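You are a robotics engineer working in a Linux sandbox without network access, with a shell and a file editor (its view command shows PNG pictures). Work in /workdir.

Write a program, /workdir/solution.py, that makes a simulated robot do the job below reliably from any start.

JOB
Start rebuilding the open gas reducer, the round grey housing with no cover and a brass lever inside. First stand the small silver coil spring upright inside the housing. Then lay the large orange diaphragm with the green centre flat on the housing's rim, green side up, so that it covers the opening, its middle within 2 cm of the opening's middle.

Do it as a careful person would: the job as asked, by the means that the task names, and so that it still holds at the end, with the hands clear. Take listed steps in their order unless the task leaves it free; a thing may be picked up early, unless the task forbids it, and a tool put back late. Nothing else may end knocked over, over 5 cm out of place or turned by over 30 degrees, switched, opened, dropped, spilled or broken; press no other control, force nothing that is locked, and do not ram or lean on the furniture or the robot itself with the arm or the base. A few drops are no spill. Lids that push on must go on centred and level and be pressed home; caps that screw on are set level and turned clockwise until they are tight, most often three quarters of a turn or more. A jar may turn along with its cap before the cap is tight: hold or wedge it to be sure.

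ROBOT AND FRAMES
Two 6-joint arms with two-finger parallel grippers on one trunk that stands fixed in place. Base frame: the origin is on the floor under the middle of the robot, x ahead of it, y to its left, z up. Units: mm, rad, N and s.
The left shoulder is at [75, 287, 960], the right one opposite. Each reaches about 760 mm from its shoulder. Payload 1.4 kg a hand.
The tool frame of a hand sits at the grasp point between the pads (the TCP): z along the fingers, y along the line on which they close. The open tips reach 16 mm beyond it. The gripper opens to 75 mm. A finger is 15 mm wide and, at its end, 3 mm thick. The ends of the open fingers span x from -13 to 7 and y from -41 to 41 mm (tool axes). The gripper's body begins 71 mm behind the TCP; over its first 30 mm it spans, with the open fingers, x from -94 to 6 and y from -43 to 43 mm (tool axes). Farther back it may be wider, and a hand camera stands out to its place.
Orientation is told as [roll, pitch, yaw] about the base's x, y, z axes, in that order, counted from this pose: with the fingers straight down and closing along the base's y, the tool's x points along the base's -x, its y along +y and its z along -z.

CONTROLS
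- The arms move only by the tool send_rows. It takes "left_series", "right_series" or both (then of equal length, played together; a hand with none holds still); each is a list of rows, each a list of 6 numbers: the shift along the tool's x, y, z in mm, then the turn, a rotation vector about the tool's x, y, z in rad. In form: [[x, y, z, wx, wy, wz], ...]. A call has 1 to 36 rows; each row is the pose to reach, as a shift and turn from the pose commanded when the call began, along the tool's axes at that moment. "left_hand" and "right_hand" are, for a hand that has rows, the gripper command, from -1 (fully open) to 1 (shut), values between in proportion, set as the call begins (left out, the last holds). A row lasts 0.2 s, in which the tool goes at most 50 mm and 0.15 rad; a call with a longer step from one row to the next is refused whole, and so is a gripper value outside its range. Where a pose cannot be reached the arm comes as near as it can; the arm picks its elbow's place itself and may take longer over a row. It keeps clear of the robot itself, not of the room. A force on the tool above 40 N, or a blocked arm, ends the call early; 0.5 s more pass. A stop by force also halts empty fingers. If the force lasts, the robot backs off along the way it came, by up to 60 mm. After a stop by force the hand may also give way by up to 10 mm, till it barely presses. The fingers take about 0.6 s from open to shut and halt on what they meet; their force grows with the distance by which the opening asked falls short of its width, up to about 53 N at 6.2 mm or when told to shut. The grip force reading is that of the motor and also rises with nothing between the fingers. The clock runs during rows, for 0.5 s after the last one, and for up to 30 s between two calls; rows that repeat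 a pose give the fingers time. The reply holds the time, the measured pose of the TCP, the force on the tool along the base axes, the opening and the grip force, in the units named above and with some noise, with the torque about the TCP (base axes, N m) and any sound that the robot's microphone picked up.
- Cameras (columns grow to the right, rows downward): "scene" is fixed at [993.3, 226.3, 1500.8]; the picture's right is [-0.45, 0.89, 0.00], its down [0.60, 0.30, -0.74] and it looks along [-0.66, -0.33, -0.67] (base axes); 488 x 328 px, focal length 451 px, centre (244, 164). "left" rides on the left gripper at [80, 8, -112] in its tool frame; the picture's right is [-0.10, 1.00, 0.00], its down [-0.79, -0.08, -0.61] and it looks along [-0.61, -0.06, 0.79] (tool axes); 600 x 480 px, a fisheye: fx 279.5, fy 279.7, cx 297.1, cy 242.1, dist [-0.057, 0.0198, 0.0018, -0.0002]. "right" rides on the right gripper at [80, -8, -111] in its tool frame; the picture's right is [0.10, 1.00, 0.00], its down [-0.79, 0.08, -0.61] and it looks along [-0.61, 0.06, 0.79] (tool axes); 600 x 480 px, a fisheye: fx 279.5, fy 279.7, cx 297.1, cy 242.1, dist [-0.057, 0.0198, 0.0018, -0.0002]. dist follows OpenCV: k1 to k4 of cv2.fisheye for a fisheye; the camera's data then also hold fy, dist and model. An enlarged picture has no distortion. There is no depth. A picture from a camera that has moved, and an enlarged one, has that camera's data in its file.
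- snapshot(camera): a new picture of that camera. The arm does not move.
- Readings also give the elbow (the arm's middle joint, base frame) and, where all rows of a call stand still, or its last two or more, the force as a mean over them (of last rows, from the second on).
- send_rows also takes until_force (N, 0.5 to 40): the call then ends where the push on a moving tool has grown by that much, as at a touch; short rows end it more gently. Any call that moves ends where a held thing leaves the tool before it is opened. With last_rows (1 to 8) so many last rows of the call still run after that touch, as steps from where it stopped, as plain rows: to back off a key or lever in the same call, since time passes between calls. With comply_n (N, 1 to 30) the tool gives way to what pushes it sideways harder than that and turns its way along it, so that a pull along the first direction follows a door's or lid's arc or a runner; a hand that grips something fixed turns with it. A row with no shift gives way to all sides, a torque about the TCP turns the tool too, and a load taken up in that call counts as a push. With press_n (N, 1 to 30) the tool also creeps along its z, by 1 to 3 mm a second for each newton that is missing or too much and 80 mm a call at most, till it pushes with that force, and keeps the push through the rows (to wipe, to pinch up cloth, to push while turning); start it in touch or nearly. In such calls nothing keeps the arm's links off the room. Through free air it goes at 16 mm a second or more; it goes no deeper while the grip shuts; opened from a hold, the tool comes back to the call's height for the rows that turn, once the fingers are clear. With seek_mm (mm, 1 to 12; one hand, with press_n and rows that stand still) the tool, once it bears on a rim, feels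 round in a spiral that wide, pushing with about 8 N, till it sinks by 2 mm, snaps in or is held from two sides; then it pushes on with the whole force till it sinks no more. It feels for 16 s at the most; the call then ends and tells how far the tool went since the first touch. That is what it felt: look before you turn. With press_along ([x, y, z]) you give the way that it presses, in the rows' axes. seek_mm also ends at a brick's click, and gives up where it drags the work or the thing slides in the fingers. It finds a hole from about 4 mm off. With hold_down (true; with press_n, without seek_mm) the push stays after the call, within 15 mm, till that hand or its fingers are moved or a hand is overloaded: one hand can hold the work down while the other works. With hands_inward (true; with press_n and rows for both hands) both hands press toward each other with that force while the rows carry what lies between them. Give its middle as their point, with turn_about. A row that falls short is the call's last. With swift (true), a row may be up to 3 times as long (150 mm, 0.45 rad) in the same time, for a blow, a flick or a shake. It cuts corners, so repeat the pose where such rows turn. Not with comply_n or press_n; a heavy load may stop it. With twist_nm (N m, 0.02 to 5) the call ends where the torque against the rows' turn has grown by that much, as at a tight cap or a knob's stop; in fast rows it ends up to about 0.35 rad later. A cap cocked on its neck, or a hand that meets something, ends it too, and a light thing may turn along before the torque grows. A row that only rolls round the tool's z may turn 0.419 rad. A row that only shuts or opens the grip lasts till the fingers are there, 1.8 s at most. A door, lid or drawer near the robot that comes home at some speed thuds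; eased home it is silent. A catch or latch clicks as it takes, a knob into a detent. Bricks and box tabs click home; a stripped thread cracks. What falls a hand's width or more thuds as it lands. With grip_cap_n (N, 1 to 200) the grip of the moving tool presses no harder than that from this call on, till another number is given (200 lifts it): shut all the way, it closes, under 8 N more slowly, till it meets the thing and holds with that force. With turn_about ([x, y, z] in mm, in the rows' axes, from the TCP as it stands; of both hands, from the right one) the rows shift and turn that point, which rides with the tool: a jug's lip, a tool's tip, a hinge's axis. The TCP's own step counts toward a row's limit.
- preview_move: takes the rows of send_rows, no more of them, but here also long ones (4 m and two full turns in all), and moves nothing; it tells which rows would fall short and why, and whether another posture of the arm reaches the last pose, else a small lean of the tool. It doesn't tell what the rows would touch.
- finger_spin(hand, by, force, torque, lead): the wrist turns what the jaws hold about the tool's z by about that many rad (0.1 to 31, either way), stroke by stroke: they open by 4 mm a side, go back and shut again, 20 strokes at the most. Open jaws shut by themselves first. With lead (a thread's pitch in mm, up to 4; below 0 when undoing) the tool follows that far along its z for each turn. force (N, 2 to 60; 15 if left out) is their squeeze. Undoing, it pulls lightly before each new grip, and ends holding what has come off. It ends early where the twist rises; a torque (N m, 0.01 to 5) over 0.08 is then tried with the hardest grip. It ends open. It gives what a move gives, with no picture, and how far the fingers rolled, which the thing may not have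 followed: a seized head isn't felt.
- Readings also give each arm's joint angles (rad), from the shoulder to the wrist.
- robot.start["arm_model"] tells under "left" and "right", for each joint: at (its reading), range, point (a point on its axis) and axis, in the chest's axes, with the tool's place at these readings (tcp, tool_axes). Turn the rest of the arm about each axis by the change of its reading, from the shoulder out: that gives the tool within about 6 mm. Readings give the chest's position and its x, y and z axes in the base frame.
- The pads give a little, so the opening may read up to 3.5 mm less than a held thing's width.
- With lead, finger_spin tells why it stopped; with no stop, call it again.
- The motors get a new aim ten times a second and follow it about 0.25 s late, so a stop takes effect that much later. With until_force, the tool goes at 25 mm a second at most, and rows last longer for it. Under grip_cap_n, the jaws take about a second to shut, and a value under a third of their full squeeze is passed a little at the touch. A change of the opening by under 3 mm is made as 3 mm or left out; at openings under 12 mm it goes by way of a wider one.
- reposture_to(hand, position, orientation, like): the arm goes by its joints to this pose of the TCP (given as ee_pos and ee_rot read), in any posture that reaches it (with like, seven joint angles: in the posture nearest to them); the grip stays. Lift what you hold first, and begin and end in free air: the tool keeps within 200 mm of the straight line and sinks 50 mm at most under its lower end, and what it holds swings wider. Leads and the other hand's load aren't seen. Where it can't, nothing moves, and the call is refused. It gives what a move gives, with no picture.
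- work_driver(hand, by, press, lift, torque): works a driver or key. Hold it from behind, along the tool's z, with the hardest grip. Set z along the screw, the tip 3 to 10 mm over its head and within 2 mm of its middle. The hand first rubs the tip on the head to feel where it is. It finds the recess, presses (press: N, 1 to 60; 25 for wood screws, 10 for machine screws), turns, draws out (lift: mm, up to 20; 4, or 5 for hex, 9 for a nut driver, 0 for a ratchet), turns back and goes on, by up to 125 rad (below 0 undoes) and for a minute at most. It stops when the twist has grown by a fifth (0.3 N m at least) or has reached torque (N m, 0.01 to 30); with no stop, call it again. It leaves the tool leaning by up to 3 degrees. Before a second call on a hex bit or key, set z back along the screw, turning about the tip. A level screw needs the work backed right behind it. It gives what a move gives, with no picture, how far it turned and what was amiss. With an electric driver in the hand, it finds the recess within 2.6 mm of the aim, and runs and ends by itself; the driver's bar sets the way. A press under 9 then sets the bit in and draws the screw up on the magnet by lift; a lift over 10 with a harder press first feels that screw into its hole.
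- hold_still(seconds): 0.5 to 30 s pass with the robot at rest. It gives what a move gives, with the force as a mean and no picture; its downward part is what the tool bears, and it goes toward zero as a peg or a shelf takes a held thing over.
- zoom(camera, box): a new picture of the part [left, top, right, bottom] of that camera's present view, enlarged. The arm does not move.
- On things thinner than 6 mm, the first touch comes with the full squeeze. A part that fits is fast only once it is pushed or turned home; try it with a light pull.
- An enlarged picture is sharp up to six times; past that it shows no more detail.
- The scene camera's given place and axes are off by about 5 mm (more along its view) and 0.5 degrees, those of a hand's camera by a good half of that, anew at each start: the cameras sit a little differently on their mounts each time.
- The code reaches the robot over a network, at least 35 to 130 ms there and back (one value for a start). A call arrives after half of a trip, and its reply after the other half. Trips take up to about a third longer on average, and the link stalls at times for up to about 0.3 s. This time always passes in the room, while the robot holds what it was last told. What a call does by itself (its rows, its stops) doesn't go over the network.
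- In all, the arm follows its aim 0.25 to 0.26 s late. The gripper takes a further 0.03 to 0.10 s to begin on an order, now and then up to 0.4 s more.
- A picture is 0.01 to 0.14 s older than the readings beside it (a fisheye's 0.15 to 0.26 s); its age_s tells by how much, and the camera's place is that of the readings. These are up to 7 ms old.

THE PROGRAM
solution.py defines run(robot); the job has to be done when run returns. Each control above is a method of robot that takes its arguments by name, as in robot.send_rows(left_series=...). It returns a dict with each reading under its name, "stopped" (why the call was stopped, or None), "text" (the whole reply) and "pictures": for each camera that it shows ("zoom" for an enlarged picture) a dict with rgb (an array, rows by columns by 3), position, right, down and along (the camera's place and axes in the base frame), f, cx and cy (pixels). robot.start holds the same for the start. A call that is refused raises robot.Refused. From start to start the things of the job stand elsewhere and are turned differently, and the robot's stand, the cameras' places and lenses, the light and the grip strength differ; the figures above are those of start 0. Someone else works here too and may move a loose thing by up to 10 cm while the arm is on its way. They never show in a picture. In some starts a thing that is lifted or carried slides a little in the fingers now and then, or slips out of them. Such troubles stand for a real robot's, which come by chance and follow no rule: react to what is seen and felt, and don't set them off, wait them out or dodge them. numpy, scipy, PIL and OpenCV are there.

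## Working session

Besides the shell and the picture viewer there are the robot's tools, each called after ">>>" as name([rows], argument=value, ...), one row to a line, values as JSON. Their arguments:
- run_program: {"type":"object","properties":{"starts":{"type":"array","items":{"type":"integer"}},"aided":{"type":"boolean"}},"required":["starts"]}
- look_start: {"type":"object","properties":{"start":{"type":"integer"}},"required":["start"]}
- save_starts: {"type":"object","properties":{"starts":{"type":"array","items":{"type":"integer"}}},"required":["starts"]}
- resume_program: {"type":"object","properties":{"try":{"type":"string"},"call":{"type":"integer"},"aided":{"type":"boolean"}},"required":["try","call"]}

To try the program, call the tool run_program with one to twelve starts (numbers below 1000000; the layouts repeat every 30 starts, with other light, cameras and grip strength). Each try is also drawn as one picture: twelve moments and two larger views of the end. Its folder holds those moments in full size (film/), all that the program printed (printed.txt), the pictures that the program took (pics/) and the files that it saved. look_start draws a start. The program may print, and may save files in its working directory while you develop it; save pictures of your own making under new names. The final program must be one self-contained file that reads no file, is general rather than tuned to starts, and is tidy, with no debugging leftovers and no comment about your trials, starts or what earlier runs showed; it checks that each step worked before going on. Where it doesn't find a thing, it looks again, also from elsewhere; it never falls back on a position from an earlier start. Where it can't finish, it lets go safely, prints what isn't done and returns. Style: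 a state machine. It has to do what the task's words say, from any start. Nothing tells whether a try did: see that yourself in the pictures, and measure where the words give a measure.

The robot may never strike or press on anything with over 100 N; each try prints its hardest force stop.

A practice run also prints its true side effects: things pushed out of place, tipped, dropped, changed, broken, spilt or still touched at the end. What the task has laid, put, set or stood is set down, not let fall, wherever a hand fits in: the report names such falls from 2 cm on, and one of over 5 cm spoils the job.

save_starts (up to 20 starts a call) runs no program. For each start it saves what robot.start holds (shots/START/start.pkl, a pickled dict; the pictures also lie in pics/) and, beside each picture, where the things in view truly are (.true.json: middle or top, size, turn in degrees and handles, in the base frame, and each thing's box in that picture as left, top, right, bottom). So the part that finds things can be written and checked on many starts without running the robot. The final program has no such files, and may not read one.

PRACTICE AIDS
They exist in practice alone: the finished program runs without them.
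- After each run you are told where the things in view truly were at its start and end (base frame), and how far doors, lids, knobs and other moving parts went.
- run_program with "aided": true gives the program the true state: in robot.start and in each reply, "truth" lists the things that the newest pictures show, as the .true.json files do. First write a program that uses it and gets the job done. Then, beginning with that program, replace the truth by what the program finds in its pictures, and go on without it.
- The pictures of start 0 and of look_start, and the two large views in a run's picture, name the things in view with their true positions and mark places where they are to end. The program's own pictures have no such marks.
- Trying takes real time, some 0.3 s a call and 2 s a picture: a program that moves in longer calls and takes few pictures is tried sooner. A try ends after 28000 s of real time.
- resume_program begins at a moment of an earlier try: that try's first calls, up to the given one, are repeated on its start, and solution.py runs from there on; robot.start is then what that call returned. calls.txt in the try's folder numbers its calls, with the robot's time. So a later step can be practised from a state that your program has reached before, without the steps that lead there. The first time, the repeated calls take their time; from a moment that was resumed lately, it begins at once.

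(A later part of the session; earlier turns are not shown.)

```bash
cd /workdir && cat src/b_vision.py
```

```text
def unit(v):
    return v / np.linalg.norm(v, axis=-1, keepdims=True)


def turn(rotvec):
    return Rotation.from_rotvec(rotvec).as_matrix()


def angle_between(a, b):
    return float(np.arccos(np.clip(unit(a) @ unit(b), -1, 1)))


def swing_onto(a, b):
    """The shortest turn that takes direction a to direction b."""
    normal = np.cross(a, b)
    return turn(normal * angle_between(a, b) / (np.linalg.norm(normal) + 1e-12))


def ring(radius, height=0.0, count=72):
    a = np.arange(count) * 2 * np.pi / count
    return np.c_[radius * np.cos(a), radius * np.sin(a), np.full(count, height)]


def grid(xs, ys, z):
    return np.array([(x, y, z) for x in xs for y in ys], float)


def around(point, reach, step):
    steps = np.arange(-reach, reach + 1, step)
    return grid(point[0] + steps, point[1] + steps, point[2])


def blur(image, sigma):
    return cv2.GaussianBlur(image, (0, 0), sigma)


def sample(image, pixels):
    """Values of an image at an array of (column, row) pairs; zero outside it."""
    flat = np.clip(pixels, -9, 9999).astype(np.float32).reshape(-1, pixels.shape[-2], 2)
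    parts = [cv2.remap(image, flat[i:i + 30000], None, cv2.INTER_LINEAR)
             for i in range(0, len(flat), 30000)]
    return np.concatenate(parts).reshape(pixels.shape[:-1] + image.shape[2:])


@dataclass
class Found:
    """A thing as seen: its middle, its axis, and how well its model fits (1 is perfect)."""
    middle: np.ndarray
    axis: np.ndarray
    quality: float = 0.0
    lever: np.ndarray = None
    squash: np.ndarray = None

    @property
    def tilt(self):
        return angle_between(self.axis, UP)

    def place(self, shape):
        """A shape's points at this place and tilt."""
        return self.middle + shape @ swing_onto(UP, self.axis).T


class View:
    """A picture with its camera. `shift` corrects the camera's given place."""

    def __init__(self, picture, shift=0.0):
        self.rgb = np.asarray(picture["rgb"], np.float32)
        self.position = np.asarray(picture["position"], float) + shift
        self.axes = np.array([picture[k] for k in ("right", "down", "along")], float)
        self.focal = np.array([picture["f"], picture.get("fy", picture["f"])])
        self.centre = np.array([picture["cx"], picture["cy"]]) - 0.5
        self.dist = picture.get("dist")
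        self.size = np.array(self.rgb.shape[1::-1])

    def project(self, points):
        local = (points - self.position) @ self.axes.T
        if self.dist is None:
            return self.centre + self.focal * local[..., :2] / np.maximum(local[..., 2:], 1.0)
        radial = np.hypot(local[..., :1], local[..., 1:2]) + 1e-9
        theta = np.arctan2(radial, local[..., 2:])
        bent = theta * np.polyval([*self.dist[::-1], 1.0], theta ** 2)
        return self.centre + self.focal * local[..., :2] * (bent / radial)

    def shows(self, points, margin=0.0):
        pixels = self.project(points)
        return np.all((pixels >= margin) & (pixels <= self.size - 1 - margin), axis=-1)

    def scale(self, point):
        """Pixels per mm at a point."""
        return self.focal[0] / np.linalg.norm(point - self.position)

    def sight_axes(self, point):
        """Two axes across the line of sight to a point, and the line itself."""
        along = unit(point - self.position)
        right = unit(np.cross(self.axes[1], along))
        return np.array([right, np.cross(along, right), along])

    def slide(self, found, height):
        """A found thing, moved along the line of sight to a known height."""
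        along = found.middle - self.position
        return replace(found, middle=found.middle + along * (height - found.middle[2]) / along[2])

    def chroma(self, warm, cool):
        """The log ratio of two colour channels."""
        return np.log((self.rgb[..., warm] + 12) / (self.rgb[..., cool] + 12))


def edge_field(channels, contrast):
    """Thin edges, as vectors at twice the edge normal's angle: of about length 1 where well over `contrast`."""
    field = 0.0
    for channel in channels:
        smooth = blur(channel, 0.8)
        gx, gy = cv2.Sobel(smooth, -1, 1, 0) / 8, cv2.Sobel(smooth, -1, 0, 1) / 8
        field = field + np.dstack([gx * gx - gy * gy, 2 * gx * gy])
    strength = np.sqrt(np.linalg.norm(field, axis=2))
    return field / np.square(1.5 * blur(strength, 1.5) + contrast)[..., None]


def edge_support(field, curves):
    """How well an edge field runs along each point of the given pixel curves."""
    tangent = np.gradient(curves, axis=-2)
    tx, ty = tangent[..., 0], tangent[..., 1]
    seen = sample(field, curves)
    return (seen[..., 0] * (ty * ty - tx * tx) - seen[..., 1] * 2 * tx * ty) / (tx * tx + ty * ty + 1e-9)


def evolve(score, field, start, spread, blurs, count=200):
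    """Cross-entropy search for the best parameters, on ever less blurred versions of a field."""
    rng = np.random.default_rng(0)
    mean, cov = np.array(start, float), np.diag(np.square(spread))
    for sigma in blurs:
        smooth = blur(field, sigma)
        for _ in range(3):
            trials = rng.multivariate_normal(mean, cov, count)
            elite = trials[np.argsort(score(smooth, trials))[-count // 10:]]
            cov = 0.3 * cov + 0.7 * (elite - mean).T @ (elite - mean) / len(elite)
            mean = elite.mean(0)
    return mean, float(score(smooth, mean[None])[0])


def fit_circles(view, field, model, starts, slack, pinch=np.zeros(3)):
    """Fit coaxial circles to an edge field from each start; gives the fits, the best first.

    `model` gives the circles and their points' weights for a place. `slack` is the doubt across the
    line of sight, along it, and in tilt. A grip may squash the circles along `pinch`.
    """
    def fit(start, slack, squash, squash_slack):
        circles, weights = model(start.middle)
        sight, base = view.sight_axes(start.middle), swing_onto(UP, start.axis)
        spread = np.array([*slack, squash_slack])[[0, 0, 1, 2, 2, 3]]

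        def poses(p):
            return start.middle + p[:, :3] @ sight, turn(np.c_[p[:, 3:5], np.zeros(len(p))]) @ base

        def score(smooth, p):
            middles, turns = poses(p)
            points = circles.reshape(-1, 3) @ turns.transpose(0, 2, 1)
            points = middles[:, None] + points - (p[:, 5:] * (points @ pinch))[..., None] * pinch
            support = edge_support(smooth, view.project(points).reshape(len(p), len(circles), -1, 2))
            return (support * weights).sum((1, 2)) - 0.002 * np.square(p[:, 2:5] / spread[2:5]).sum(1)

        blurs = np.geomspace(max(0.6 * slack[0] * view.scale(start.middle), 0.8), 0.6, 6)
        best, quality = evolve(score, field, [0, 0, 0, 0, 0, squash], spread, blurs)
        middles, turns = poses(best[None])
        return Found(middles[0], turns[0][:, 2], quality, squash=best[5] * pinch)

    rough = [fit(start, slack, squash, 0.06) for start in starts for squash in ((0.1, 0.28) if pinch.any() else (0,))]
    rough.sort(key=lambda found: -found.quality)
    fine = [fit(found, (1.5, 4.0, 0.03), found.squash @ pinch, 0.02) for found in rough[:2]]
    return sorted(fine, key=lambda found: -found.quality)


def peaks(points, scores, apart, count):
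    """The best-scoring points that lie well apart."""
    chosen = []
    scores = scores.copy()
    while len(chosen) < count and len(scores) and scores.max() > 0:
        chosen.append(points[np.argmax(scores)])
        scores[np.linalg.norm(points - chosen[-1], axis=1) < apart] = 0
    return chosen


def find_diaphragm(view, places, slack, axes_at=lambda place: [UP], pinch=np.zeros(3)):
    """Look among `places` for an orange ring round a green centre, and fit its circles."""
    warmth = view.chroma(0, 1)
    green = np.concatenate([ring(15, 2, 12), ring(28, 2, 24)])
    orange = ring(55, 0, 36)

    def colour(points):
        return sample(warmth, view.project(points))

    match = colour(places[:, None] + orange).mean(1) - colour(places[:, None] + green).mean(1)
    starts = [Found(place, axis) for place in peaks(places, match - 0.15, 60, 2) for axis in axes_at(place)]
    field = edge_field([np.log(view.rgb[..., k] + 12) for k in range(3)], 0.03)
    circles = np.array([ring(r, z) for r, z in DISC_CIRCLES])
    for found in fit_circles(view, field, lambda middle: (circles, 3 / circles.size), starts, slack, pinch):
        if found.quality > 0.25 and np.median(colour(found.place(orange))) - np.median(colour(found.place(green))) > 0.3:
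            return found
    return None


def hidden_by(view, diaphragm):
    """A mask of the pixels that the diaphragm takes up."""
    mask = np.zeros(view.rgb.shape[:2], np.uint8)
    if diaphragm is not None:
        outline = np.concatenate([ring(DISC_RADIUS + 2, z) for z in (1, -DISC_THICKNESS - 1)])
        if diaphragm.squash is not None and diaphragm.squash.any():
            outline -= np.outer(outline @ unit(diaphragm.squash), diaphragm.squash)
        pixels = np.clip(view.project(diaphragm.place(outline)), -5000, 5000)
        cv2.fillConvexPoly(mask, cv2.convexHull(pixels.round().astype(np.int32)), 1)
    return mask


def rim_model(view, middle, hidden):
    """The housing's circles, with weight on the points that are in sight."""
    circles = np.array([ring(r, z, 56) for r, z in RIM_CIRCLES + INNER_CIRCLES + OUTER_CIRCLES])
    to_eye = view.position - middle - circles
    visible = view.shows(middle + circles, 2) & (sample(hidden, view.project(middle + circles)) == 0)
    visible[-len(OUTER_CIRCLES):] &= (circles * to_eye * LEVEL).sum(-1)[-len(OUTER_CIRCLES):] > 0
    outside = np.linalg.norm(circles[..., :2], axis=-1) > DISC_RADIUS + 1
    for radius, height in RIM_CIRCLES:
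        rise = height - circles[..., 2:]
        crossing = np.linalg.norm((circles + to_eye * rise / to_eye[..., 2:])[..., :2], axis=-1)
        visible &= (rise[..., 0] <= 0.5) | (outside == (crossing > radius))
    return circles, visible / (visible.sum() + 30.0)


def find_lever(view, rim):
    """The direction from the housing's middle to its brass lever, or None where no brass stands out."""
    brass = view.chroma(0, 2) + view.chroma(1, 2)
    bar = grid(np.arange(-10, 37, 3), (-4, 0, 4), -LEVER_DEPTH)
    headings = np.arange(0, 2 * np.pi, 0.05)
    bars = bar @ turn(np.outer(headings, UP)).transpose(0, 2, 1)
    match = sample(brass, view.project(rim.place(bars))).mean(1)
    floor = np.median(sample(brass, view.project(rim.place(ring(30, -FLOOR_DEPTH)))))
    heading = headings[np.argmax(ndimage.uniform_filter1d(match, 5, mode="wrap"))]
    return np.array([np.cos(heading), np.sin(heading), 0.0]) if match.max() - floor > 0.25 else None


def find_housing(view, places, slack, diaphragm, tries=4):
    """Look among `places` for the housing's circles. The lever must show too, unless the diaphragm hides it."""
    hidden = hidden_by(view, diaphragm)
    field = edge_field([np.log(view.rgb.mean(2) + 12)], 0.01) * (1 - hidden[..., None])
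    coarse = blur(field, max(0.4 * slack[0] * view.scale(places.mean(0)), 0.7))
    outline = rim_model(view, places.mean(0), 0 * hidden)
    outline, weights = outline[0][:, ::2], outline[1][:, ::2]
    match = (edge_support(coarse, view.project(places[:, None, None] + outline)) * weights).sum((1, 2))
    starts = [Found(place, UP) for place in peaks(places, match, 7, tries)]
    for rim in fit_circles(view, field, lambda middle: rim_model(view, middle, hidden), starts, slack):
        covered = sample(hidden, view.project(rim.place(ring(30, -LEVER_DEPTH)))).any()
        rim.lever = None if covered else find_lever(view, rim)
        if rim.quality > (0.15 if covered else 0.22) and (covered or rim.lever is not None):
            return rim
    return None


def wire_map(view, scale):
    """How much each pixel looks like thin, bright wire: 0 to 1."""
    grey = blur(np.log(view.rgb.mean(2) + 12), max(0.15 * scale, 0.4))
    size = 2 * int(2.0 * scale + 1) + 1
    ridge = cv2.morphologyEx(grey, cv2.MORPH_TOPHAT, cv2.getStructuringElement(cv2.MORPH_ELLIPSE, (size, size)))
    return np.tanh(np.square(ridge / 0.25))


class CoilFit:
    """Fits the spring's helix to a patch of a wire map that faces the camera."""
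    SIDE, DENSITY = 72, 2.0

    def __init__(self, view, wires, middle, slack):
        self.middle, self.slack = middle, slack
        self.sight = view.sight_axes(middle)
        self.range = np.linalg.norm(middle - view.position)
        steps = (np.arange(self.SIDE) - self.SIDE / 2) / self.DENSITY
        plane = middle + steps[None, :, None] * self.sight[0] + steps[:, None, None] * self.sight[1]
        self.patch = sample(blur(wires, 0.15 * view.scale(middle)), view.project(plane))
        self.turns = np.linspace(0, COIL_TURNS[-1], 300)
        self.heights = np.interp(self.turns, COIL_TURNS, COIL_HEIGHTS)

    def draw(self, p, base):
        a = p[5] + 2 * np.pi * self.turns
        coil = np.c_[COIL_RADIUS * np.cos(a), COIL_RADIUS * np.sin(a), self.heights]
        local = coil @ (self.sight @ base @ turn([p[3], p[4], 0])).T + p[:3]
        pixels = local[:, :2] / (1 + local[:, 2:] / self.range) * self.DENSITY + self.SIDE / 2
        pixels = np.clip(pixels, 0, self.SIDE - 2)
        corner = pixels.astype(int)
        fx, fy = (pixels - corner).T
        index = corner[:, 1] * self.SIDE + corner[:, 0]
        image = np.bincount(np.r_[index, index + 1, index + self.SIDE, index + self.SIDE + 1],
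                            np.r_[(1 - fx) * (1 - fy), fx * (1 - fy), (1 - fx) * fy, fx * fy], self.SIDE ** 2)
        return np.tanh(4 * blur(image.reshape(self.SIDE, self.SIDE).astype(np.float32), 0.8))

    def solve(self, p, base, sigma, rounds):
        """Refine a pose (shift, tilt, phase); gives it with its correlation to the patch."""
        def normal(image):
            image = blur(image, sigma).ravel().astype(float)
            image -= image.mean()
            return image / (np.linalg.norm(image) + 1e-9)

        target = normal(self.patch)
        prior = 0.03 / np.array([30, 30, self.slack[1], self.slack[2], self.slack[2], 1e3])

        def misfit(q):
            return np.r_[normal(self.draw(q, base)) - target, q * prior]

        steps = np.diag([0.1, 0.1, 0.5, 0.01, 0.01, 0.05])
        for _ in range(rounds):
            now = misfit(p)
            slope = np.array([misfit(p + step) - now for step in steps])
            p = p - np.linalg.solve(slope @ slope.T + 1e-7 * np.eye(6), slope @ now) @ steps
        return 1 - np.square(misfit(p)).sum() / 2, p

    def best(self, axes):
        starts = []
        for axis in axes:
            base = swing_onto(UP, axis)
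            _, rough = self.solve(np.zeros(6), base, 4.0, 3)
            for phase in np.arange(5) * 2 * np.pi / 5:
                starts.append((*self.solve(np.r_[rough[:2], 0, 0, 0, phase], base, 1.5, 4), base))
        starts.sort(key=lambda start: -start[0])
        quality, p, base = max(((*self.solve(p, base, 0.7, 8), base) for _, p, base in starts[:3]),
                               key=lambda fit: fit[0])
        axis = base @ turn([p[3], p[4], 0])[:, 2]
        return Found(self.middle + p[:3] @ self.sight, axis if axis[2] >= 0 else -axis, quality)


def find_spring(view, places, slack):
    """Look among `places` for a tangle of bright wire, and fit the helix to it, standing or else lying."""
    places = places[view.shows(places, 2)]
    if not len(places):
        return None
    scale = view.scale(places.mean(0))
    wires = wire_map(view, scale)
    tangle = sample(blur(wires, 5 * scale) - blur(wires, 12 * scale), view.project(places[:, None]))[:, 0]
    fits = [CoilFit(view, wires, place, slack) for place in peaks(places, tangle - 0.04, 15, 5)]
    best, to_beat = None, 0.55
    for axes, head_start in (([UP], 0.04), (ring(1, 0, 12)[:6], 0.0)):
        for fit in fits:
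            found = fit.best(axes)
            if found.quality > to_beat:
                best, to_beat = found, found.quality + head_start
            if to_beat > 0.93:
                return best
    return best
```

```bash
cd /workdir && cat src/d_plan.py; cat v.sh build.sh lib.py dev.py mont.py
```

```text
@dataclass(frozen=True)
class Part:
    """A thing to be moved, and how it is held."""
    name: str
    foot: float          # From its middle down to what it stands on.
    top: float           # From its middle up to its top.
    radius: float
    seat: float          # The height of what it is to stand on in the end.
    tip_height: float    # From its middle up to the fingertips that hold it.
    opening: float       # Of the fingers, before the grasp.
    widths: tuple        # Of the fingers, while they hold it.
    force: float

    def outline(self):
        return np.concatenate([ring(self.radius, -self.foot, 24), ring(SPRING_HALF, self.top, 8)])


SPRING = Part("spring", SPRING_HALF, SPRING_HALF, SPRING_HALF, RIM_Z - SEAT_DEPTH, -4.5, 32.0, (11.0, 21.0), 20.0)
DIAPHRAGM = Part("diaphragm", DISC_THICKNESS, STUD_TOP, DISC_RADIUS, RIM_Z + RIM_CREST, PLATE_HEIGHT, 28.0,
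                 (2.5, 14.0), 20.0)
LEANS = np.radians(np.arange(10, 47, 3))
INWARD_LEANS = np.radians(np.arange(-29, 10, 6))
SWINGS = np.radians(np.arange(-90, 91, 15))
STEEP_LEAN = np.radians(33)


@dataclass
class Move:
    """How a part is taken, and where it goes: to a spot on the bench or, without one, to the housing."""
    cost: float
    hand: Hand
    lean: float
    swing: float
    spot: np.ndarray = None
    spot_axes: np.ndarray = None


def block_distance(radial, height, radii, heights):
    """The distance to a ring of rectangular section; negative inside."""
    gaps = np.stack([np.maximum(radii[0] - radial, radial - radii[1]),
                     np.maximum(heights[0] - height, height - heights[1])])
    return np.linalg.norm(np.maximum(gaps, 0), axis=0) + np.minimum(gaps.max(0), 0)


def tipped_over(part, found):
    return part is SPRING and found.tilt > np.radians(22)


def approach_line(part, found):
    """The direction from which the fingers come to a part."""
    return found.axis if part is DIAPHRAGM else UP


def grasp_pose(hand, part, found, lean, swing):
    """The TCP's place and axes for a grasp. The more the fingers lean, the nearer their corner they nip."""
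    up = approach_line(part, found)
    axes = swing_onto(UP, up) @ hand.facing(found.middle, lean, swing)
    nip = axes @ [9 * lean - 1.8, 0, 15]
    height = part.tip_height - 2 * tipped_over(part, found) - (TIP_CORNERS @ axes.T @ up).min()
    return found.middle - nip + up * (nip @ up + height), axes


def least_lean(hand, part, middle):
    """The least lean with which a hand can hold an upright part at a place and raise it from there."""
    for lean in LEANS:
        position, axes = grasp_pose(hand, part, Found(middle, UP), lean, 0.0)
        if hand.reaches(position + 30 * UP, axes):
            return lean
    return np.inf


def seating_cost(lean):
    """A steep lean brings the camera low, where it sees little of the housing."""
    return lean + 4 * max(lean - STEEP_LEAN, 0)


class Room:
    """What is known of the work place, and the plans that follow from it."""

    def __init__(self):
        self.rim = None
        self.seen = {SPRING: None, DIAPHRAGM: None}
        self.free_strip = None

    def note_free_strip(self):
        """The bench is known to be there, and bare, over the stretch in which the things first lay."""
        middles = np.array([found.middle[:2] for found in (self.seen[SPRING], self.seen[DIAPHRAGM], self.rim)])
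        self.free_strip = ((middles - [[0, 60], [25, 130], [45, 130]]).min(0),
                           (middles + [[10, 60], [DISC_RADIUS, 130], [DISC_RADIUS, 130]]).max(0))

    def off_centre(self, points):
        """How far points lie from the housing's axis."""
        if self.rim is None:
            return np.full(points.shape[:-1], np.inf)
        return np.linalg.norm((points - self.rim.middle) * LEVEL, axis=-1)

    def rest_height(self, part, points):
        """The height of a part's middle where it rests level at these points."""
        return part.foot + np.where(self.off_centre(points) < RIM_RADIUS, part.seat, BENCH_Z)

    def leaning_tilt(self, points):
        """The tilt of the diaphragm where it has to lean against the housing, with its middle at these points."""
        return np.interp(self.off_centre(points), (RIM_RADIUS, 100, 141), np.radians((51, 32, 23)), 0, 0)

    def diaphragm_axes(self, place):
        if not 60 < self.off_centre(place) < 175:
            return [UP]
        tilt = max(self.leaning_tilt(place), np.radians(20))
        return [UP, np.cos(tilt) * UP + np.sin(tilt) * unit((place - self.rim.middle) * LEVEL)]

    def places(self, part, points, view):
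        """Where a part's middle would be at these points, for those that are in sight."""
        heights = self.rest_height(part, points)
        if part is DIAPHRAGM:
            heights = heights + DISC_RADIUS * np.sin(self.leaning_tilt(points))
        places = points * LEVEL + heights[:, None] * UP
        if part is SPRING:
            to_eye = view.position - places
            at_rim = places + to_eye * ((RIM_Z - heights) / to_eye[:, 2])[:, None]
            places = places[(self.off_centre(at_rim) < RIM_RADIUS) == (self.off_centre(places) < RIM_RADIUS)]
        return places[view.shows(places, 2)]

    def clearance(self, points, part):
        """The least distance from the points to the housing, its fittings and the part other than this one."""
        local = (points - self.rim.middle) @ np.c_[self.rim.lever, np.cross(UP, self.rim.lever), UP]
        radial = np.linalg.norm(local[..., :2], axis=-1)
        gaps = [block_distance(radial, local[..., 2], (BORE_RADIUS, RIM_RADIUS), (-60, RIM_CREST))]
        for a, b, radius in HOUSING_RODS:
            rod = np.subtract(b, a)
            share = np.clip((local - a) @ rod / (rod @ rod), 0, 1)
            gaps.append(np.linalg.norm(local - a - share[..., None] * rod, axis=-1) - radius)
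        for other, found in self.seen.items():
            if other is not part and found is not None:
                height = (points - found.middle) @ found.axis
                radial = np.linalg.norm(points - found.middle - height[..., None] * found.axis, axis=-1)
                gaps.append(block_distance(radial, height, (-99, other.radius), (-other.foot, PLATE_HEIGHT)))
                gaps.append(block_distance(radial, height, (-99, SPRING_HALF), (-other.foot, other.top)))
        return np.min(gaps, axis=0).min(-1)

    def crowding(self, part, position, axes):
        """A cost for an open hand that comes near things, or that hangs over the back of the bench."""
        points = position + hand_outline(part.opening) @ axes.T
        overhang = points[:, 0].max() - max(self.free_strip[1][0], position[0] + 30)
        return (0.1 * max(12 - self.clearance(points, part), 0) + 0.01 * max(overhang, 0)
                + max(BENCH_Z - points[:, 2].min(), 0))

    def spots(self, part, near):
        """Free places on the bench for a part, the nearest first."""
        low, high = self.free_strip
        spots = grid(np.arange(low[0] + 10, max(high[0] - part.radius - 5, low[0] + 11), 15),
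                     np.arange(low[1], high[1], 15), BENCH_Z + part.foot)
        room = self.clearance(spots[:, None] + part.outline(), part)
        spots = spots[(room > (25 if part is DIAPHRAGM else 40)) & (self.off_centre(spots) > 100)]
        return spots[np.argsort(np.linalg.norm(spots - near, axis=1))]

    def grasps(self, hand, part, leans, swings):
        """For each lean, the best grasp within reach."""
        found = self.seen[part]
        for lean in leans:
            moves = []
            for swing in swings:
                position, axes = grasp_pose(hand, part, found, lean, swing)
                if hand.reaches(position + 30 * UP, axes) and hand.reaches(position, axes):
                    moves.append(Move(0.2 * abs(swing) + self.crowding(part, position, axes), hand, lean, swing))
            if moves:
                yield min(moves, key=lambda move: move.cost)

    def bringing_moves(self, hand, hands, part):
        """Ways to bring an upright part to the housing: straight, or to a spot from which a hand takes it on."""
        start = self.seen[part].middle
        at_housing = {one: least_lean(one, part, self.rim.middle + part.foot * UP) for one in hands}
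        relays = []
        for spot in self.spots(part, start)[::2]:
            leans = {one: least_lean(one, part, spot) for one in hands}
            onward = min(seating_cost(max(leans[one], at_housing[one])) for one in hands)
            relays.append((onward + 0.0007 * np.linalg.norm(spot - start), leans[hand], spot))
        for move in self.grasps(hand, part, LEANS, SWINGS):
            if move.lean >= at_housing[hand]:
                yield replace(move, cost=move.cost + seating_cost(move.lean))
            options = [(cost, spot) for cost, lean, spot in relays if lean <= move.lean and np.isfinite(cost)]
            if options:
                cost, spot = min(options, key=lambda option: option[0])
                yield replace(move, cost=move.cost + cost + 0.3 + 0.3 * move.lean, spot=spot,
                              spot_axes=hand.facing(spot, move.lean))

    def righting_moves(self, hand):
        """Ways to take a lying spring across its coils and to stand it up, or else to lay it where that works."""
        found = self.seen[SPRING]
        out = found.middle - hand.base
        swing = (np.arctan2(found.axis[1], found.axis[0]) - np.arctan2(out[1], out[0]) + np.pi / 2) % np.pi - np.pi / 2
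        swings = [swing] + [swing - np.pi * np.sign(swing)] * int(abs(swing) > 1.2)
        for move in self.grasps(hand, SPRING, np.r_[INWARD_LEANS, LEANS], swings):
            _, axes = grasp_pose(hand, SPRING, found, move.lean, move.swing)
            leans = (INWARD_LEANS[0], *LEANS)
            tilts = [np.arccos(min(abs(hand.facing(found.middle, lean)[2] @ (found.axis @ axes)), 1)) for lean in leans]
            if min(tilts) < np.radians(24):
                pose = self.bench_pose(hand, SPRING, found.middle, [leans[np.argmin(tilts)]], SWINGS[::2])
                cost = min(tilts)
            else:
                pose = self.bench_pose(hand, SPRING, found.middle, [move.lean, LEANS[-1]], [0.0])
                cost = 1.2 + 0.3 * abs(move.lean - LEANS[0])
            if pose is not None:
                yield replace(move, cost=move.cost + cost, spot=pose[0], spot_axes=pose[1])

    def bench_pose(self, hand, part, near, leans, swings):
        """The nearest free spot that a hand reaches, uncrowded, with all these leans; and its axes for the first."""
        for spot in self.spots(part, near):
            for swing in sorted(swings, key=abs):
                poses = [grasp_pose(hand, part, Found(spot, UP), lean, swing) for lean in leans]
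                if all(hand.reaches(position + 40 * UP, axes) and self.crowding(part, position, axes) < 0.1
                       for position, axes in poses):
                    return spot, poses[0][1]
        return None

    def best_move(self, hands, part, busy_hand):
        moves = []
        for hand in hands:
            lying = tipped_over(part, self.seen[part])
            moves += self.righting_moves(hand) if lying else self.bringing_moves(hand, hands, part)
        return min(moves, key=lambda move: move.cost - 0.1 * (move.hand is busy_hand), default=None)

    def spring_seat(self, hand, held, lean):
        """The place on the housing's floor, from its middle, that leaves the spring and the fingers most room."""
        out = unit((self.rim.middle - hand.base) * LEVEL)
        options = []
        for offset in np.concatenate([ring(radius, SPRING.foot - SEAT_DEPTH, 24) for radius in (25, 30)]):
            spot = self.rim.middle + offset
            for swing in (-0.3, 0.0, 0.3):
                axes = hand.facing(spot, lean, swing)
                position = spot - axes @ held.middle
                points = np.concatenate([position + hand_outline(28) @ axes.T, spot + SPRING.outline()])
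                cost = (-min(self.clearance(points, SPRING), 13) + 3 * abs(swing) + 0.2 * max(-5 - offset @ out, 0)
                        + 0.02 * abs(offset @ out) + 8 * (not hand.reaches(position + 45 * UP, axes)))
                options.append((cost, offset, swing))
        return min(options, key=lambda option: option[0])[1:]

    def skim(self, start, goal, shape, part):
        """Waypoints from start to goal, as low as lets `shape` (points about the TCP) pass with a margin."""
        count = int(np.linalg.norm((goal - start) * LEVEL) / 12) + 6
        path = np.linspace(start * LEVEL, goal * LEVEL, count)
        heights = np.arange(min(start[2], goal[2]), RIM_Z + 130, 4.0)
        free = np.array([self.clearance(point + heights[:, None, None] * UP + shape, part) >= 17 for point in path])
        free &= heights + shape[:, 2].min() >= BENCH_Z + 12
        lowest = heights[-np.maximum(np.cumprod(free[:, ::-1], axis=1).sum(1), 1)]
        lowest[-1] = max(lowest[-1], goal[2])
        apart = np.linalg.norm(path[:, None] - path, axis=-1)
        path[:, 2] = (lowest - 0.75 * np.maximum(apart - 12, 0)).max(1)
        return path
#!/bin/sh
# v.sh run [from-pattern] : log without moves
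sed 's/array//g; s/np.float64//g; s/  */ /g' runs/$1/log.txt | grep -v '^ \.' | cut -c1-${2:-150}
cd /workdir; cat src/*.py > solution.py; python3 -m py_compile solution.py
from dev import *
for _f in sorted(glob.glob('/workdir/src/*.py')): exec(compile(open(_f).read(),_f,'exec'))
import time
def tp(d,n):
    t=d['truth'][n];return np.array(t.get('centre',t.get('top')))
def around(p,r,s): 
    a=np.arange(-r,r+.1,s);return grid(a+p[0],a+p[1],p[2])
def tilt2(a): return np.degrees([-a[1],a[0]])
import numpy as np, json, cv2, glob, pickle
from scipy.spatial.transform import Rotation as Rot
from scipy import ndimage as ndi, optimize as opt
np.set_printoptions(precision=2,suppress=True,linewidth=160)
def load(f):
    c=json.load(open(f.replace('.png','.json')))
    c={k:(np.array(v) if isinstance(v,list) else v) for k,v in c.items()}
    c['rgb']=cv2.imread(f)[...,::-1].copy();return c
def proj(c,P):
    d=np.asarray(P)-c['position']
    x,y,z=d@c['right'],d@c['down'],d@c['along']
    if 'dist' in c:
        r=np.hypot(x,y)+1e-9;t=np.arctan2(r,z);k=c['dist'];td=t*(1+k[0]*t**2+k[1]*t**4+k[2]*t**6+k[3]*t**8)
        return np.stack([c['cx']+c['f']*td*x/r,c['cy']+c['fy']*td*y/r],-1)
    return np.stack([c['cx']+c['f']*x/z,c['cy']+c['f']*y/z],-1)
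def dataset(pat='runs/007_*'):
    out=[]
    for f in sorted(glob.glob(pat+'/data.pkl')):
        for d in pickle.load(open(f,'rb')):
            d['run']=f.split('/')[1];out.append(d)
    return out
def sheet(ims,n,w=400,out='pics/m.png'):
    ims=[cv2.resize(i,(w,int(i.shape[0]*w/i.shape[1])),interpolation=cv2.INTER_AREA if i.shape[1]>w else cv2.INTER_CUBIC) for i in ims]
    h=max(i.shape[0] for i in ims);S=np.zeros((h*((len(ims)+n-1)//n),w*n,3),np.uint8)
    for k,i in enumerate(ims):
        if i.ndim==2:i=np.repeat(i[...,None],3,2)
        S[h*(k//n):h*(k//n)+i.shape[0],w*(k%n):w*(k%n+1)]=i
    cv2.imwrite(out,S[...,::-1])
import sys
from PIL import Image, ImageDraw
out=sys.argv[1]; n=int(sys.argv[2]); sc=float(sys.argv[3]); fs=sys.argv[4:]
ims=[Image.open(f).convert('RGB') for f in fs]
ims=[i.resize((int(i.width*sc),int(i.height*sc)),Image.LANCZOS) for i in ims]
w=max(i.width for i in ims);h=max(i.height for i in ims)
im=Image.new('RGB',(w*n,h*((len(ims)+n-1)//n)))
d=ImageDraw.Draw(im)
for k,i in enumerate(ims):
    im.paste(i,(w*(k%n),h*(k//n)))
    d.text((w*(k%n)+3,h*(k//n)+3),fs[k].replace('runs/','').replace('/pics','')[-40:],fill=(255,255,0))
im.save(out)
```

```bash
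cd /workdir && ./v.sh 011_start2 200 | head -230; ls runs/011_start2 runs/011_start2/film
```

```text
STATE survey spring left
left mount [-0.55 2.87 0.9 ] 0.4
right mount [ 3.65 1.61 -3.22] 0.56
scan rim <[513.46 220.44 851.96] ax[-0.01 -0.01 1. ] q0.55> cover None
scan dia <[520.56 -49.35 787.36] ax[-0.01 -0.03 1. ] q0.49> <[531.81 -56.98 803. ] ax[-0.01 -0.03 1. ] q0.49>
scan spring <[ 443.55 -168. 810.18] ax[-0.01 -0.02 1. ] q0.94>
STATE plan spring left
plan ('left', (0.6632251157578454), ([34., 0.]), None)
STATE approach spring left
sight 150 <[ 426.86 -170.03 811.42] ax[ 0.01 -0.01 1. ] q0.94>
 -> [ 427.32 -170.83 808.5 ] moved [-14.79 -3.37 0. ] lift -3.2 [ 0.08 -0.57 -0.06]
move ('left', (0.6632251157578454), ([34., 0.]), None)
STATE close_in spring left
sight 20 <[ 427.87 -169.37 809.48] ax[ 0.02 -0. 1. ] q0.94>
 -> [ 428.78 -169.55 808.5 ] moved [1.47 1.28 0. ] lift -4.29 [-0.53 -1.43 0.35]
sight 20 <[ 430.57 -168.54 808.06] ax[-0. 0.01 1. ] q0.94>
 -> [ 430.43 -168.27 808.5 ] moved [1.65 1.28 0. ] lift -3.82 [-0.61 -0.93 0.41]
STATE grasp spring left
down [0.35 0.49 0.61]
sight 10 <[ 428.84 -165.57 809.53] ax[ 0.01 -0. 1. ] q0.79>
 -> [ 428.84 -165.57 809.53] moved [-1.59 2.7 1.03] lift -3.82 [-0.61 -0.93 0.41]
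STATE carry spring left
STATE line_up spring left
rim <[509.32 216.46 849.77] ax[-0.02 0. 1. ] q0.50>
 -> [508.6 216.6 852.6] lift -1.43 [-0.36 0. 0.24]
rim <[507.2 218.2 852.49] ax[ 0.01 -0.01 1. ] q0.48>
 -> [507.45 218. 852.6 ] lift -1.13 [-0.12 -0.54 0.08]
line up [ -1.59 1.54 -32.52] 1.41
STATE set_down spring left
touch [ 3.79 -0.34 -2.08]
STATE let_go spring left
sight 20 <[545.99 223.69 838.1 ] ax[ 0.02 -0.01 1. ] q0.92>
 -> [546.8 223.37 838.3 ] moved [10.37 -2.39 0. ] lift -1.22 [ 0.08 -1.62 -0.04]
STATE plan spring left
IN PLACE? spring [ 39.35 5.37 -14.3 ] 0.0
plan ('left', (0.6632251157578454), ([34., 0.]), None)
STATE approach diaphragm left
sight 150 <[525.68 -65.19 802.37] ax[-0.02 0.02 1. ] q0.53>
 -> [524.14 -63.04 803. ] moved [-2.79 2.01 0.89] lift 0.14 [-0.28 -0.15 0.2 ]
move ('left', (0.5410520681182421), ([31., 0.]), None)
STATE close_in diaphragm left
sight 20 <[524.01 -62.62 804.09] ax[-0. 0. 1.] q0.52>
 -> [523.97 -62.35 803. ] moved [-0.17 0.69 0. ] lift -0.94 [-0.44 0.05 0.3 ]
sight 20 <[524. -62.46 803.08] ax[0. 0. 1.] q0.49>
 -> [524.04 -62.38 803. ] moved [ 0.07 -0.02 0. ] lift -1.02 [-0.55 0.07 0.36]
STATE grasp diaphragm left
down [ 0.77 -0.96 0.23]
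sight 10 <[524.1 -61.7 803.2] ax[ 0.01 -0. 1. ] q0.43>
 -> [524.1 -61.7 803.2] moved [0.06 0.67 0.2 ] lift -1.02 [-0.55 0.07 0.36]
held [10.73 -0.51 14.09] [-0.55 -0.02 -0.84] q 0.4 squash 0.3
STATE carry diaphragm left
STATE line_up diaphragm left
held [10.13 -0.27 14.73] [-0.5 -0.02 -0.86] q 0.36 squash 0.3
rim <[506.99 216.26 853.08] ax[ 0.01 -0.01 1. ] q0.54>
 -> [507.26 215.94 852.6 ] lift -1.53 [-0.22 -0.41 0.17]
held [ 9.63 5.14 24.72] [-0.44 0. -0.9 ] q 0.27 squash 0.14
rim <[507.18 214.43 852.15] ax[0. 0. 1.] q0.54>
 -> [507.3 214.44 852.6 ] lift -1.08 [-0.27 -0.62 0.21]
line up [-6.08 -5.99 1.1 ] 3.96
held [13.69 8.77 33.3 ] [-0.3 0.1 -0.95] q 0.26 squash 0.06
rim <[506.99 213.84 852.96] ax[-0. 0. 1.] q0.48>
 -> [506.96 214. 852.6 ] lift -1.45 [-0.48 -0.54 0.3 ]
line up [-1.88 -3.19 2.17] 10.19
held [15.25 7.32 33.77] [-0.26 0.11 -0.96] q 0.28 squash 0.08
rim <[506.9 214.5 852.95] ax[0.01 0. 1. ] q0.42>
 -> [507.21 214.69 852.6 ] lift -1.85 [-0.76 -0.84 0.36]
line up [ 1.58 1.94 -7.76] 2.63
held [18.35 3.21 33.34] [-0.23 0.02 -0.97] q 0.28 squash 0.07
rim <[507.14 215.21 851.78] ax[-0.03 -0.01 1. ] q0.34>
 -> [505.91 214.72 852.6 ] lift -1.0 [0.11 0.46 0.27]
line up [ 3.48 4.84 -6.79] 4.17
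STATE set_down diaphragm left
TROUBLE nothing to touch where it was expected
STATE recover diaphragm left
STATE carry diaphragm left
TROUBLE the arm fell short
STATE recover diaphragm left
STATE survey diaphragm left
scan rim <[513.51 220.41 852. ] ax[-0.01 -0.01 1. ] q0.54> cover <[511.8 88.16 809.76] ax[ 0.04 -0.28 0.96] q0.54>
scan dia <[511.8 88.16 809.76] ax[ 0.04 -0.28 0.96] q0.54> <[511.8 88.16 809.76] ax[ 0.04 -0.28 0.96] q0.54>
STATE plan diaphragm left
plan ('left', (0.3839724354387525), ([22., 0.]), None)
STATE approach diaphragm left
rim <[509.04 214.42 851.05] ax[ 0.04 -0. 1. ] q0.43>
sight 150 <[512.99 74. 818.99] ax[ 0.03 -0.27 0.96] q0.46>
 -> [512.99 74. 818.99] moved [ 1.2 -14.16 9.23] lift -0.17 [-0.81 -1.41 0.05]
move ('left', (0.4363323129985824), ([25., 0.]), None)
STATE close_in diaphragm left
sight 20 <[513.7 75.17 819.1 ] ax[ 0.03 -0.26 0.97] q0.51>
 -> [513.7 75.17 819.1 ] moved [0.71 1.17 0.11] lift -0.17 [-0.81 -1.41 0.05]
sight 20 <[514.22 77.13 820.94] ax[ 0.03 -0.25 0.97] q0.46>
 -> [514.22 77.13 820.94] moved [0.52 1.96 1.84] lift -0.17 [-0.81 -1.41 0.05]
STATE grasp diaphragm left
down [ 0. 0.19 -1.78]
sight 10 <[515.03 77.99 819.39] ax[ 0.02 -0.25 0.97] q0.43>
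 -> [515.03 77.99 819.39] moved [ 0.81 0.86 -1.55] lift -0.17 [-0.81 -1.41 0.05]
held [ 7.67 0.15 17.54] [-0.47 0. -0.88] q 0.43 squash 0.29
STATE carry diaphragm left
TROUBLE stopped in row 6 (left hand): the held thing left the tool; the commanded pose is now the measured one
STATE recover diaphragm left
STATE survey diaphragm left
scan rim <[513.53 220.4 852.1 ] ax[-0.01 -0.01 1. ] q0.55> cover <[504.75 88.98 810.71] ax[-0. -0.29 0.96] q0.55>
scan dia <[504.75 88.98 810.71] ax[-0. -0.29 0.96] q0.55> <[504.75 88.98 810.71] ax[-0. -0.29 0.96] q0.55>
STATE plan diaphragm left
plan ('left', (0.3839724354387525), ([22., 0.]), None)
STATE approach diaphragm left
rim <[510.78 214.14 852.75] ax[ 0. -0. 1.] q0.42>
sight 150 <[506.32 74.74 819.36] ax[-0.02 -0.28 0.96] q0.46>
 -> [506.32 74.74 819.36] moved [ 1.57 -14.24 8.65] lift 0.07 [-0.67 -1.53 -0.02]
move ('left', (0.3839724354387525), ([22., 0.]), None)
STATE close_in diaphragm left
sight 20 <[506.8 76.2 820.04] ax[-0.02 -0.27 0.96] q0.50>
 -> [506.8 76.2 820.04] moved [0.48 1.46 0.69] lift 0.07 [-0.67 -1.53 -0.02]
sight 20 <[506.77 77.14 820.63] ax[-0.01 -0.26 0.96] q0.46>
 -> [506.77 77.14 820.63] moved [-0.03 0.95 0.59] lift 0.07 [-0.67 -1.53 -0.02]
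STATE grasp diaphragm left
down [-1.11 -0.68 -1.33]
sight 10 <[507.76 79.08 819.82] ax[-0.01 -0.26 0.96] q0.40>
 -> [507.76 79.08 819.82] moved [ 0.98 1.93 -0.81] lift 0.07 [-0.67 -1.53 -0.02]
held [ 8.07 1.09 14.42] [-0.45 0.03 -0.89] q 0.42 squash 0.33
STATE carry diaphragm left
STATE line_up diaphragm left
held [ 7.25 0.77 16.16] [-0.43 0.02 -0.9 ] q 0.38 squash 0.32
rim <[508.67 215.99 853.92] ax[-0.01 0.01 1. ] q0.56>
 -> [507.91 216.36 852.6 ] lift -1.26 [-0.87 -0.67 0.1 ]
held [12.75 11.06 13.47] [-0.43 0.08 -0.9 ] q 0.25 squash 0.2
rim <[507.58 216.13 852.14] ax[-0. -0. 1.] q0.54>
 -> [507.57 216.11 852.6 ] lift -0.8 [-0.84 -0.66 0.08]
line up [ 3.49 -11.73 -9.33] 3.21
held [13.51 12.82 14.52] [-0.43 0.08 -0.9 ] q 0.27 squash 0.17
rim <[507.19 214.52 852.98] ax[ 0. -0. 1.] q0.53>
 -> [507.19 214.42 852.6 ] lift -1.14 [-0.66 -0.7 -0.01]
line up [-1.45 -4.11 -5.86] 0.78
held [15.03 10.83 21.38] [-0.41 0.1 -0.91] q 0.27 squash 0.11
rim <[507.26 214.53 852.59] ax[-0. -0. 1.] q0.54>
 -> [507.22 214.52 852.6 ] lift -1.14 [-0.64 -0.64 -0.01]
line up [-1.71 2.54 -0.96] 2.05
TROUBLE the diaphragm is not seen in the fingers
STATE recover diaphragm left
STATE carry diaphragm left
TROUBLE stopped in row 23 (left hand): the held thing left the tool; the commanded pose is now the measured one
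STATE recover diaphragm left
STATE survey diaphragm left
scan rim <[513.93 219.98 852.55] ax[-0.01 -0.01 1. ] q0.55> cover <[514.13 36.9 791.27] ax[-0.02 -0.02 1. ] q0.44>
scan dia <[514.13 36.9 791.27] ax[-0.02 -0.02 1. ] q0.44> <[522.73 29.64 803. ] ax[-0.02 -0.02 1. ] q0.44>
STATE plan diaphragm left
plan ('left', (0.3839724354387525), ([22., 0.]), None)
STATE approach diaphragm left
sight 150 <[514.71 22.67 800.83] ax[ 0. -0. 1.] q0.52>
 -> [514.81 22.54 803. ] moved [-7.92 -7.1 0. ] lift 0.98 [-0.61 -0.72 -0.02]
move ('left', (0.3839724354387525), ([22., 0.]), None)
STATE close_in diaphragm left
sight 20 <[515.45 23.75 803.72] ax[-0. 0. 1.] q0.50>
 -> [515.3 23.97 803. ] moved [0.49 1.43 0. ] lift 0.26 [-0.72 -0.47 0.02]
sight 20 <[516.04 25.75 803.46] ax[-0. 0. 1.] q0.46>
 -> [515.97 25.91 803. ] moved [0.67 1.94 0. ] lift -0.18 [-0.85 -0.25 0.07]
STATE grasp diaphragm left
down [ 0.33 0.19 -0.08]
sight 10 <[516.16 26.24 802.63] ax[0. 0. 1.] q0.42>
 -> [516.16 26.24 802.63] moved [ 0.19 0.33 -0.37] lift -0.18 [-0.85 -0.25 0.07]
held [ 7.83 1.44 16.18] [-0.41 0.03 -0.91] q 0.38 squash 0.3
STATE carry diaphragm left
STATE line_up diaphragm left
held [ 8.15 1.5 15.02] [-0.41 0.02 -0.91] q 0.36 squash 0.31
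rim <[507.61 216.69 854.44] ax[ 0. -0.01 1. ] q0.60>
 -> [507.75 216.46 852.6 ] lift -2.0 [-0.59 -0.51 -0.04]
held [11.93 7.84 19.06] [-0.35 0.1 -0.93] q 0.27 squash 0.21
rim <[507.25 215.06 852.34] ax[-0. -0. 1.] q0.53>
 -> [507.23 215.01 852.6 ] lift -1.74 [-0.5 -0.5 -0.08]
line up [ 1.26 -9.41 -3.58] 5.32
held [16.42 10.61 19.87] [-0.32 0.14 -0.93] q 0.25 squash 0.13
rim <[506.89 214.84 852.59] ax[0. 0. 1.] q0.47>
 -> [507. 214.93 852.6 ] lift -1.75 [-0.68 -0.65 -0.02]
line up [ 4.41 -3.64 -4.35] 3.28
TROUBLE the diaphragm is not seen in the fingers
STATE recover diaphragm left
STATE carry diaphragm left
STATE set_down diaphragm left
touch [ 0.09 0.15 -1.92]
STATE let_go diaphragm left
sight 20 <[519.09 18.28 801.52] ax[ 0.01 -0.01 1. ] q0.51>
 -> [519.52 17.76 803. ] moved [ 7.41 -9.78 0. ] lift -0.27 [-0.53 -1.16 -0.15]
STATE plan diaphragm left
plan ('left', (0.3839724354387525), ([22., 0.]), None)
STATE approach diaphragm left
sight 150 <[519.65 16.37 803.34] ax[-0.01 0. 1. ] q0.49>
 -> [518.88 16.76 803. ] moved [-0.63 -0.99 0. ] lift -0.32 [-0.49 -0.59 -0.17]
move ('left', (0.3839724354387525), ([22., 0.]), None)
STATE close_in diaphragm left
sight 20 <[519.2 18.1 802.94] ax[0. 0. 1.] q0.49>
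 -> [519.23 18.31 803. ] moved [0.34 1.54 0. ] lift -0.26 [-0.66 -0.5 -0.1 ]
sight 20 <[518.46 19.6 802.35] ax[0.01 0. 1. ] q0.45>
 -> [518.69 19.67 803. ] moved [-0.54 1.36 0. ] lift 0.38 [-0.89 -0.72 -0. ]
STATE grasp diaphragm left
down [ 0.2 -0.6 0.27]
sight 10 <[519.09 18.37 803.36] ax[-0. 0. 1.] q0.41>
 -> [519.09 18.37 803.36] moved [ 0.4 -1.3 0.36] lift 0.38 [-0.89 -0.72 -0. ]
held [ 6.94 0.72 16.26] [-0.41 0. -0.91] q 0.4 squash 0.3
STATE carry diaphragm left
STATE line_up diaphragm left
held [13.41 11.08 16.83] [-0.41 0.06 -0.91] q 0.26 squash 0.17
rim <[507.27 216.32 854.92] ax[-0.01 0.01 1. ] q0.52>
 -> [507.05 216.64 852.6 ] lift -1.96 [-1.26 -0.3 0.15]
held [13.7 13.01 22.2 ] [-0.37 0.09 -0.93] q 0.27 squash 0.12
rim <[507.23 214.79 851.98] ax[ 0. -0.01 1. ] q0.54>
 -> [507.39 214.58 852.6 ] lift -1.25 [-1.01 -0.62 0.03]
line up [-3.17 -2.92 -4.3 ] 3.22
held [15.9 11.57 25.21] [-0.29 0.09 -0.95] q 0.27 squash 0.08
rim <[507.13 214.51 852.89] ax[ 0. -0. 1.] q0.46>
 -> [507.19 214.5 852.6 ] lift -1.53 [-1.01 -0.71 0.02]
line up [-0.67 0.49 -3.1 ] 4.64
held [17.17 10.34 22.16] [-0.35 0.13 -0.93] q 0.26 squash 0.12
rim <[507.09 215.29 852.76] ax[0. 0.01 1. ] q0.47>
 -> [507.11 215.54 852.6 ] lift -1.78 [-1.34 -0.67 0.12]
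line up [ 1.49 1.79 -11.7 ] 4.02
held [19.41 11.96 21.87] [-0.2 0.17 -0.96] q 0.25 squash 0.12
rim <[507.17 215.14 853.02] ax[-0. -0. 1.] q0.43>
 -> [507.01 215.01 852.6 ] lift -2.17 [-1.08 -0.47 0.06]
line up [ 3.38 -1.83 -6.14] 7.71
STATE set_down diaphragm left
touch [ 0.52 0.93 -8.86]
held [14. 10.64 13.46] [-0.33 0.2 -0.92] q 0.25 squash 0.21
rim <[506.87 214.31 851.73] ax[0. 0. 1.] q0.55>
 -> [506.96 214.35 852.6 ] lift -1.28 [-1.2 -0.67 0.08]
seated [-2.88 1.04 -1.94] 3.68
STATE let_go diaphragm left
STATE survey diaphragm left
scan rim <[515.06 218.94 853.59] ax[-0.01 -0. 1. ] q0.55> cover <[535.24 239.2 848.57] ax[-0.02 -0.02 1. ] q0.49>
scan dia <[535.24 239.2 848.57] ax[-0.02 -0.02 1. ] q0.49> <[542.39 229.83 857.9 ] ax[-0.02 -0.02 1. ] q0.49>
STATE plan diaphragm left
runs/011_start2:
calls.txt
film
film.png
log.txt
pics
printed.txt
solution.py

runs/011_start2/film:
00_0s.png
01_33s.png
02_59s.png
03_98s.png
04_141s.png
05_175s.png
06_242s.png
07_293s.png
08_398s.png
09_526s.png
10_564s.png
11_628s.png
```

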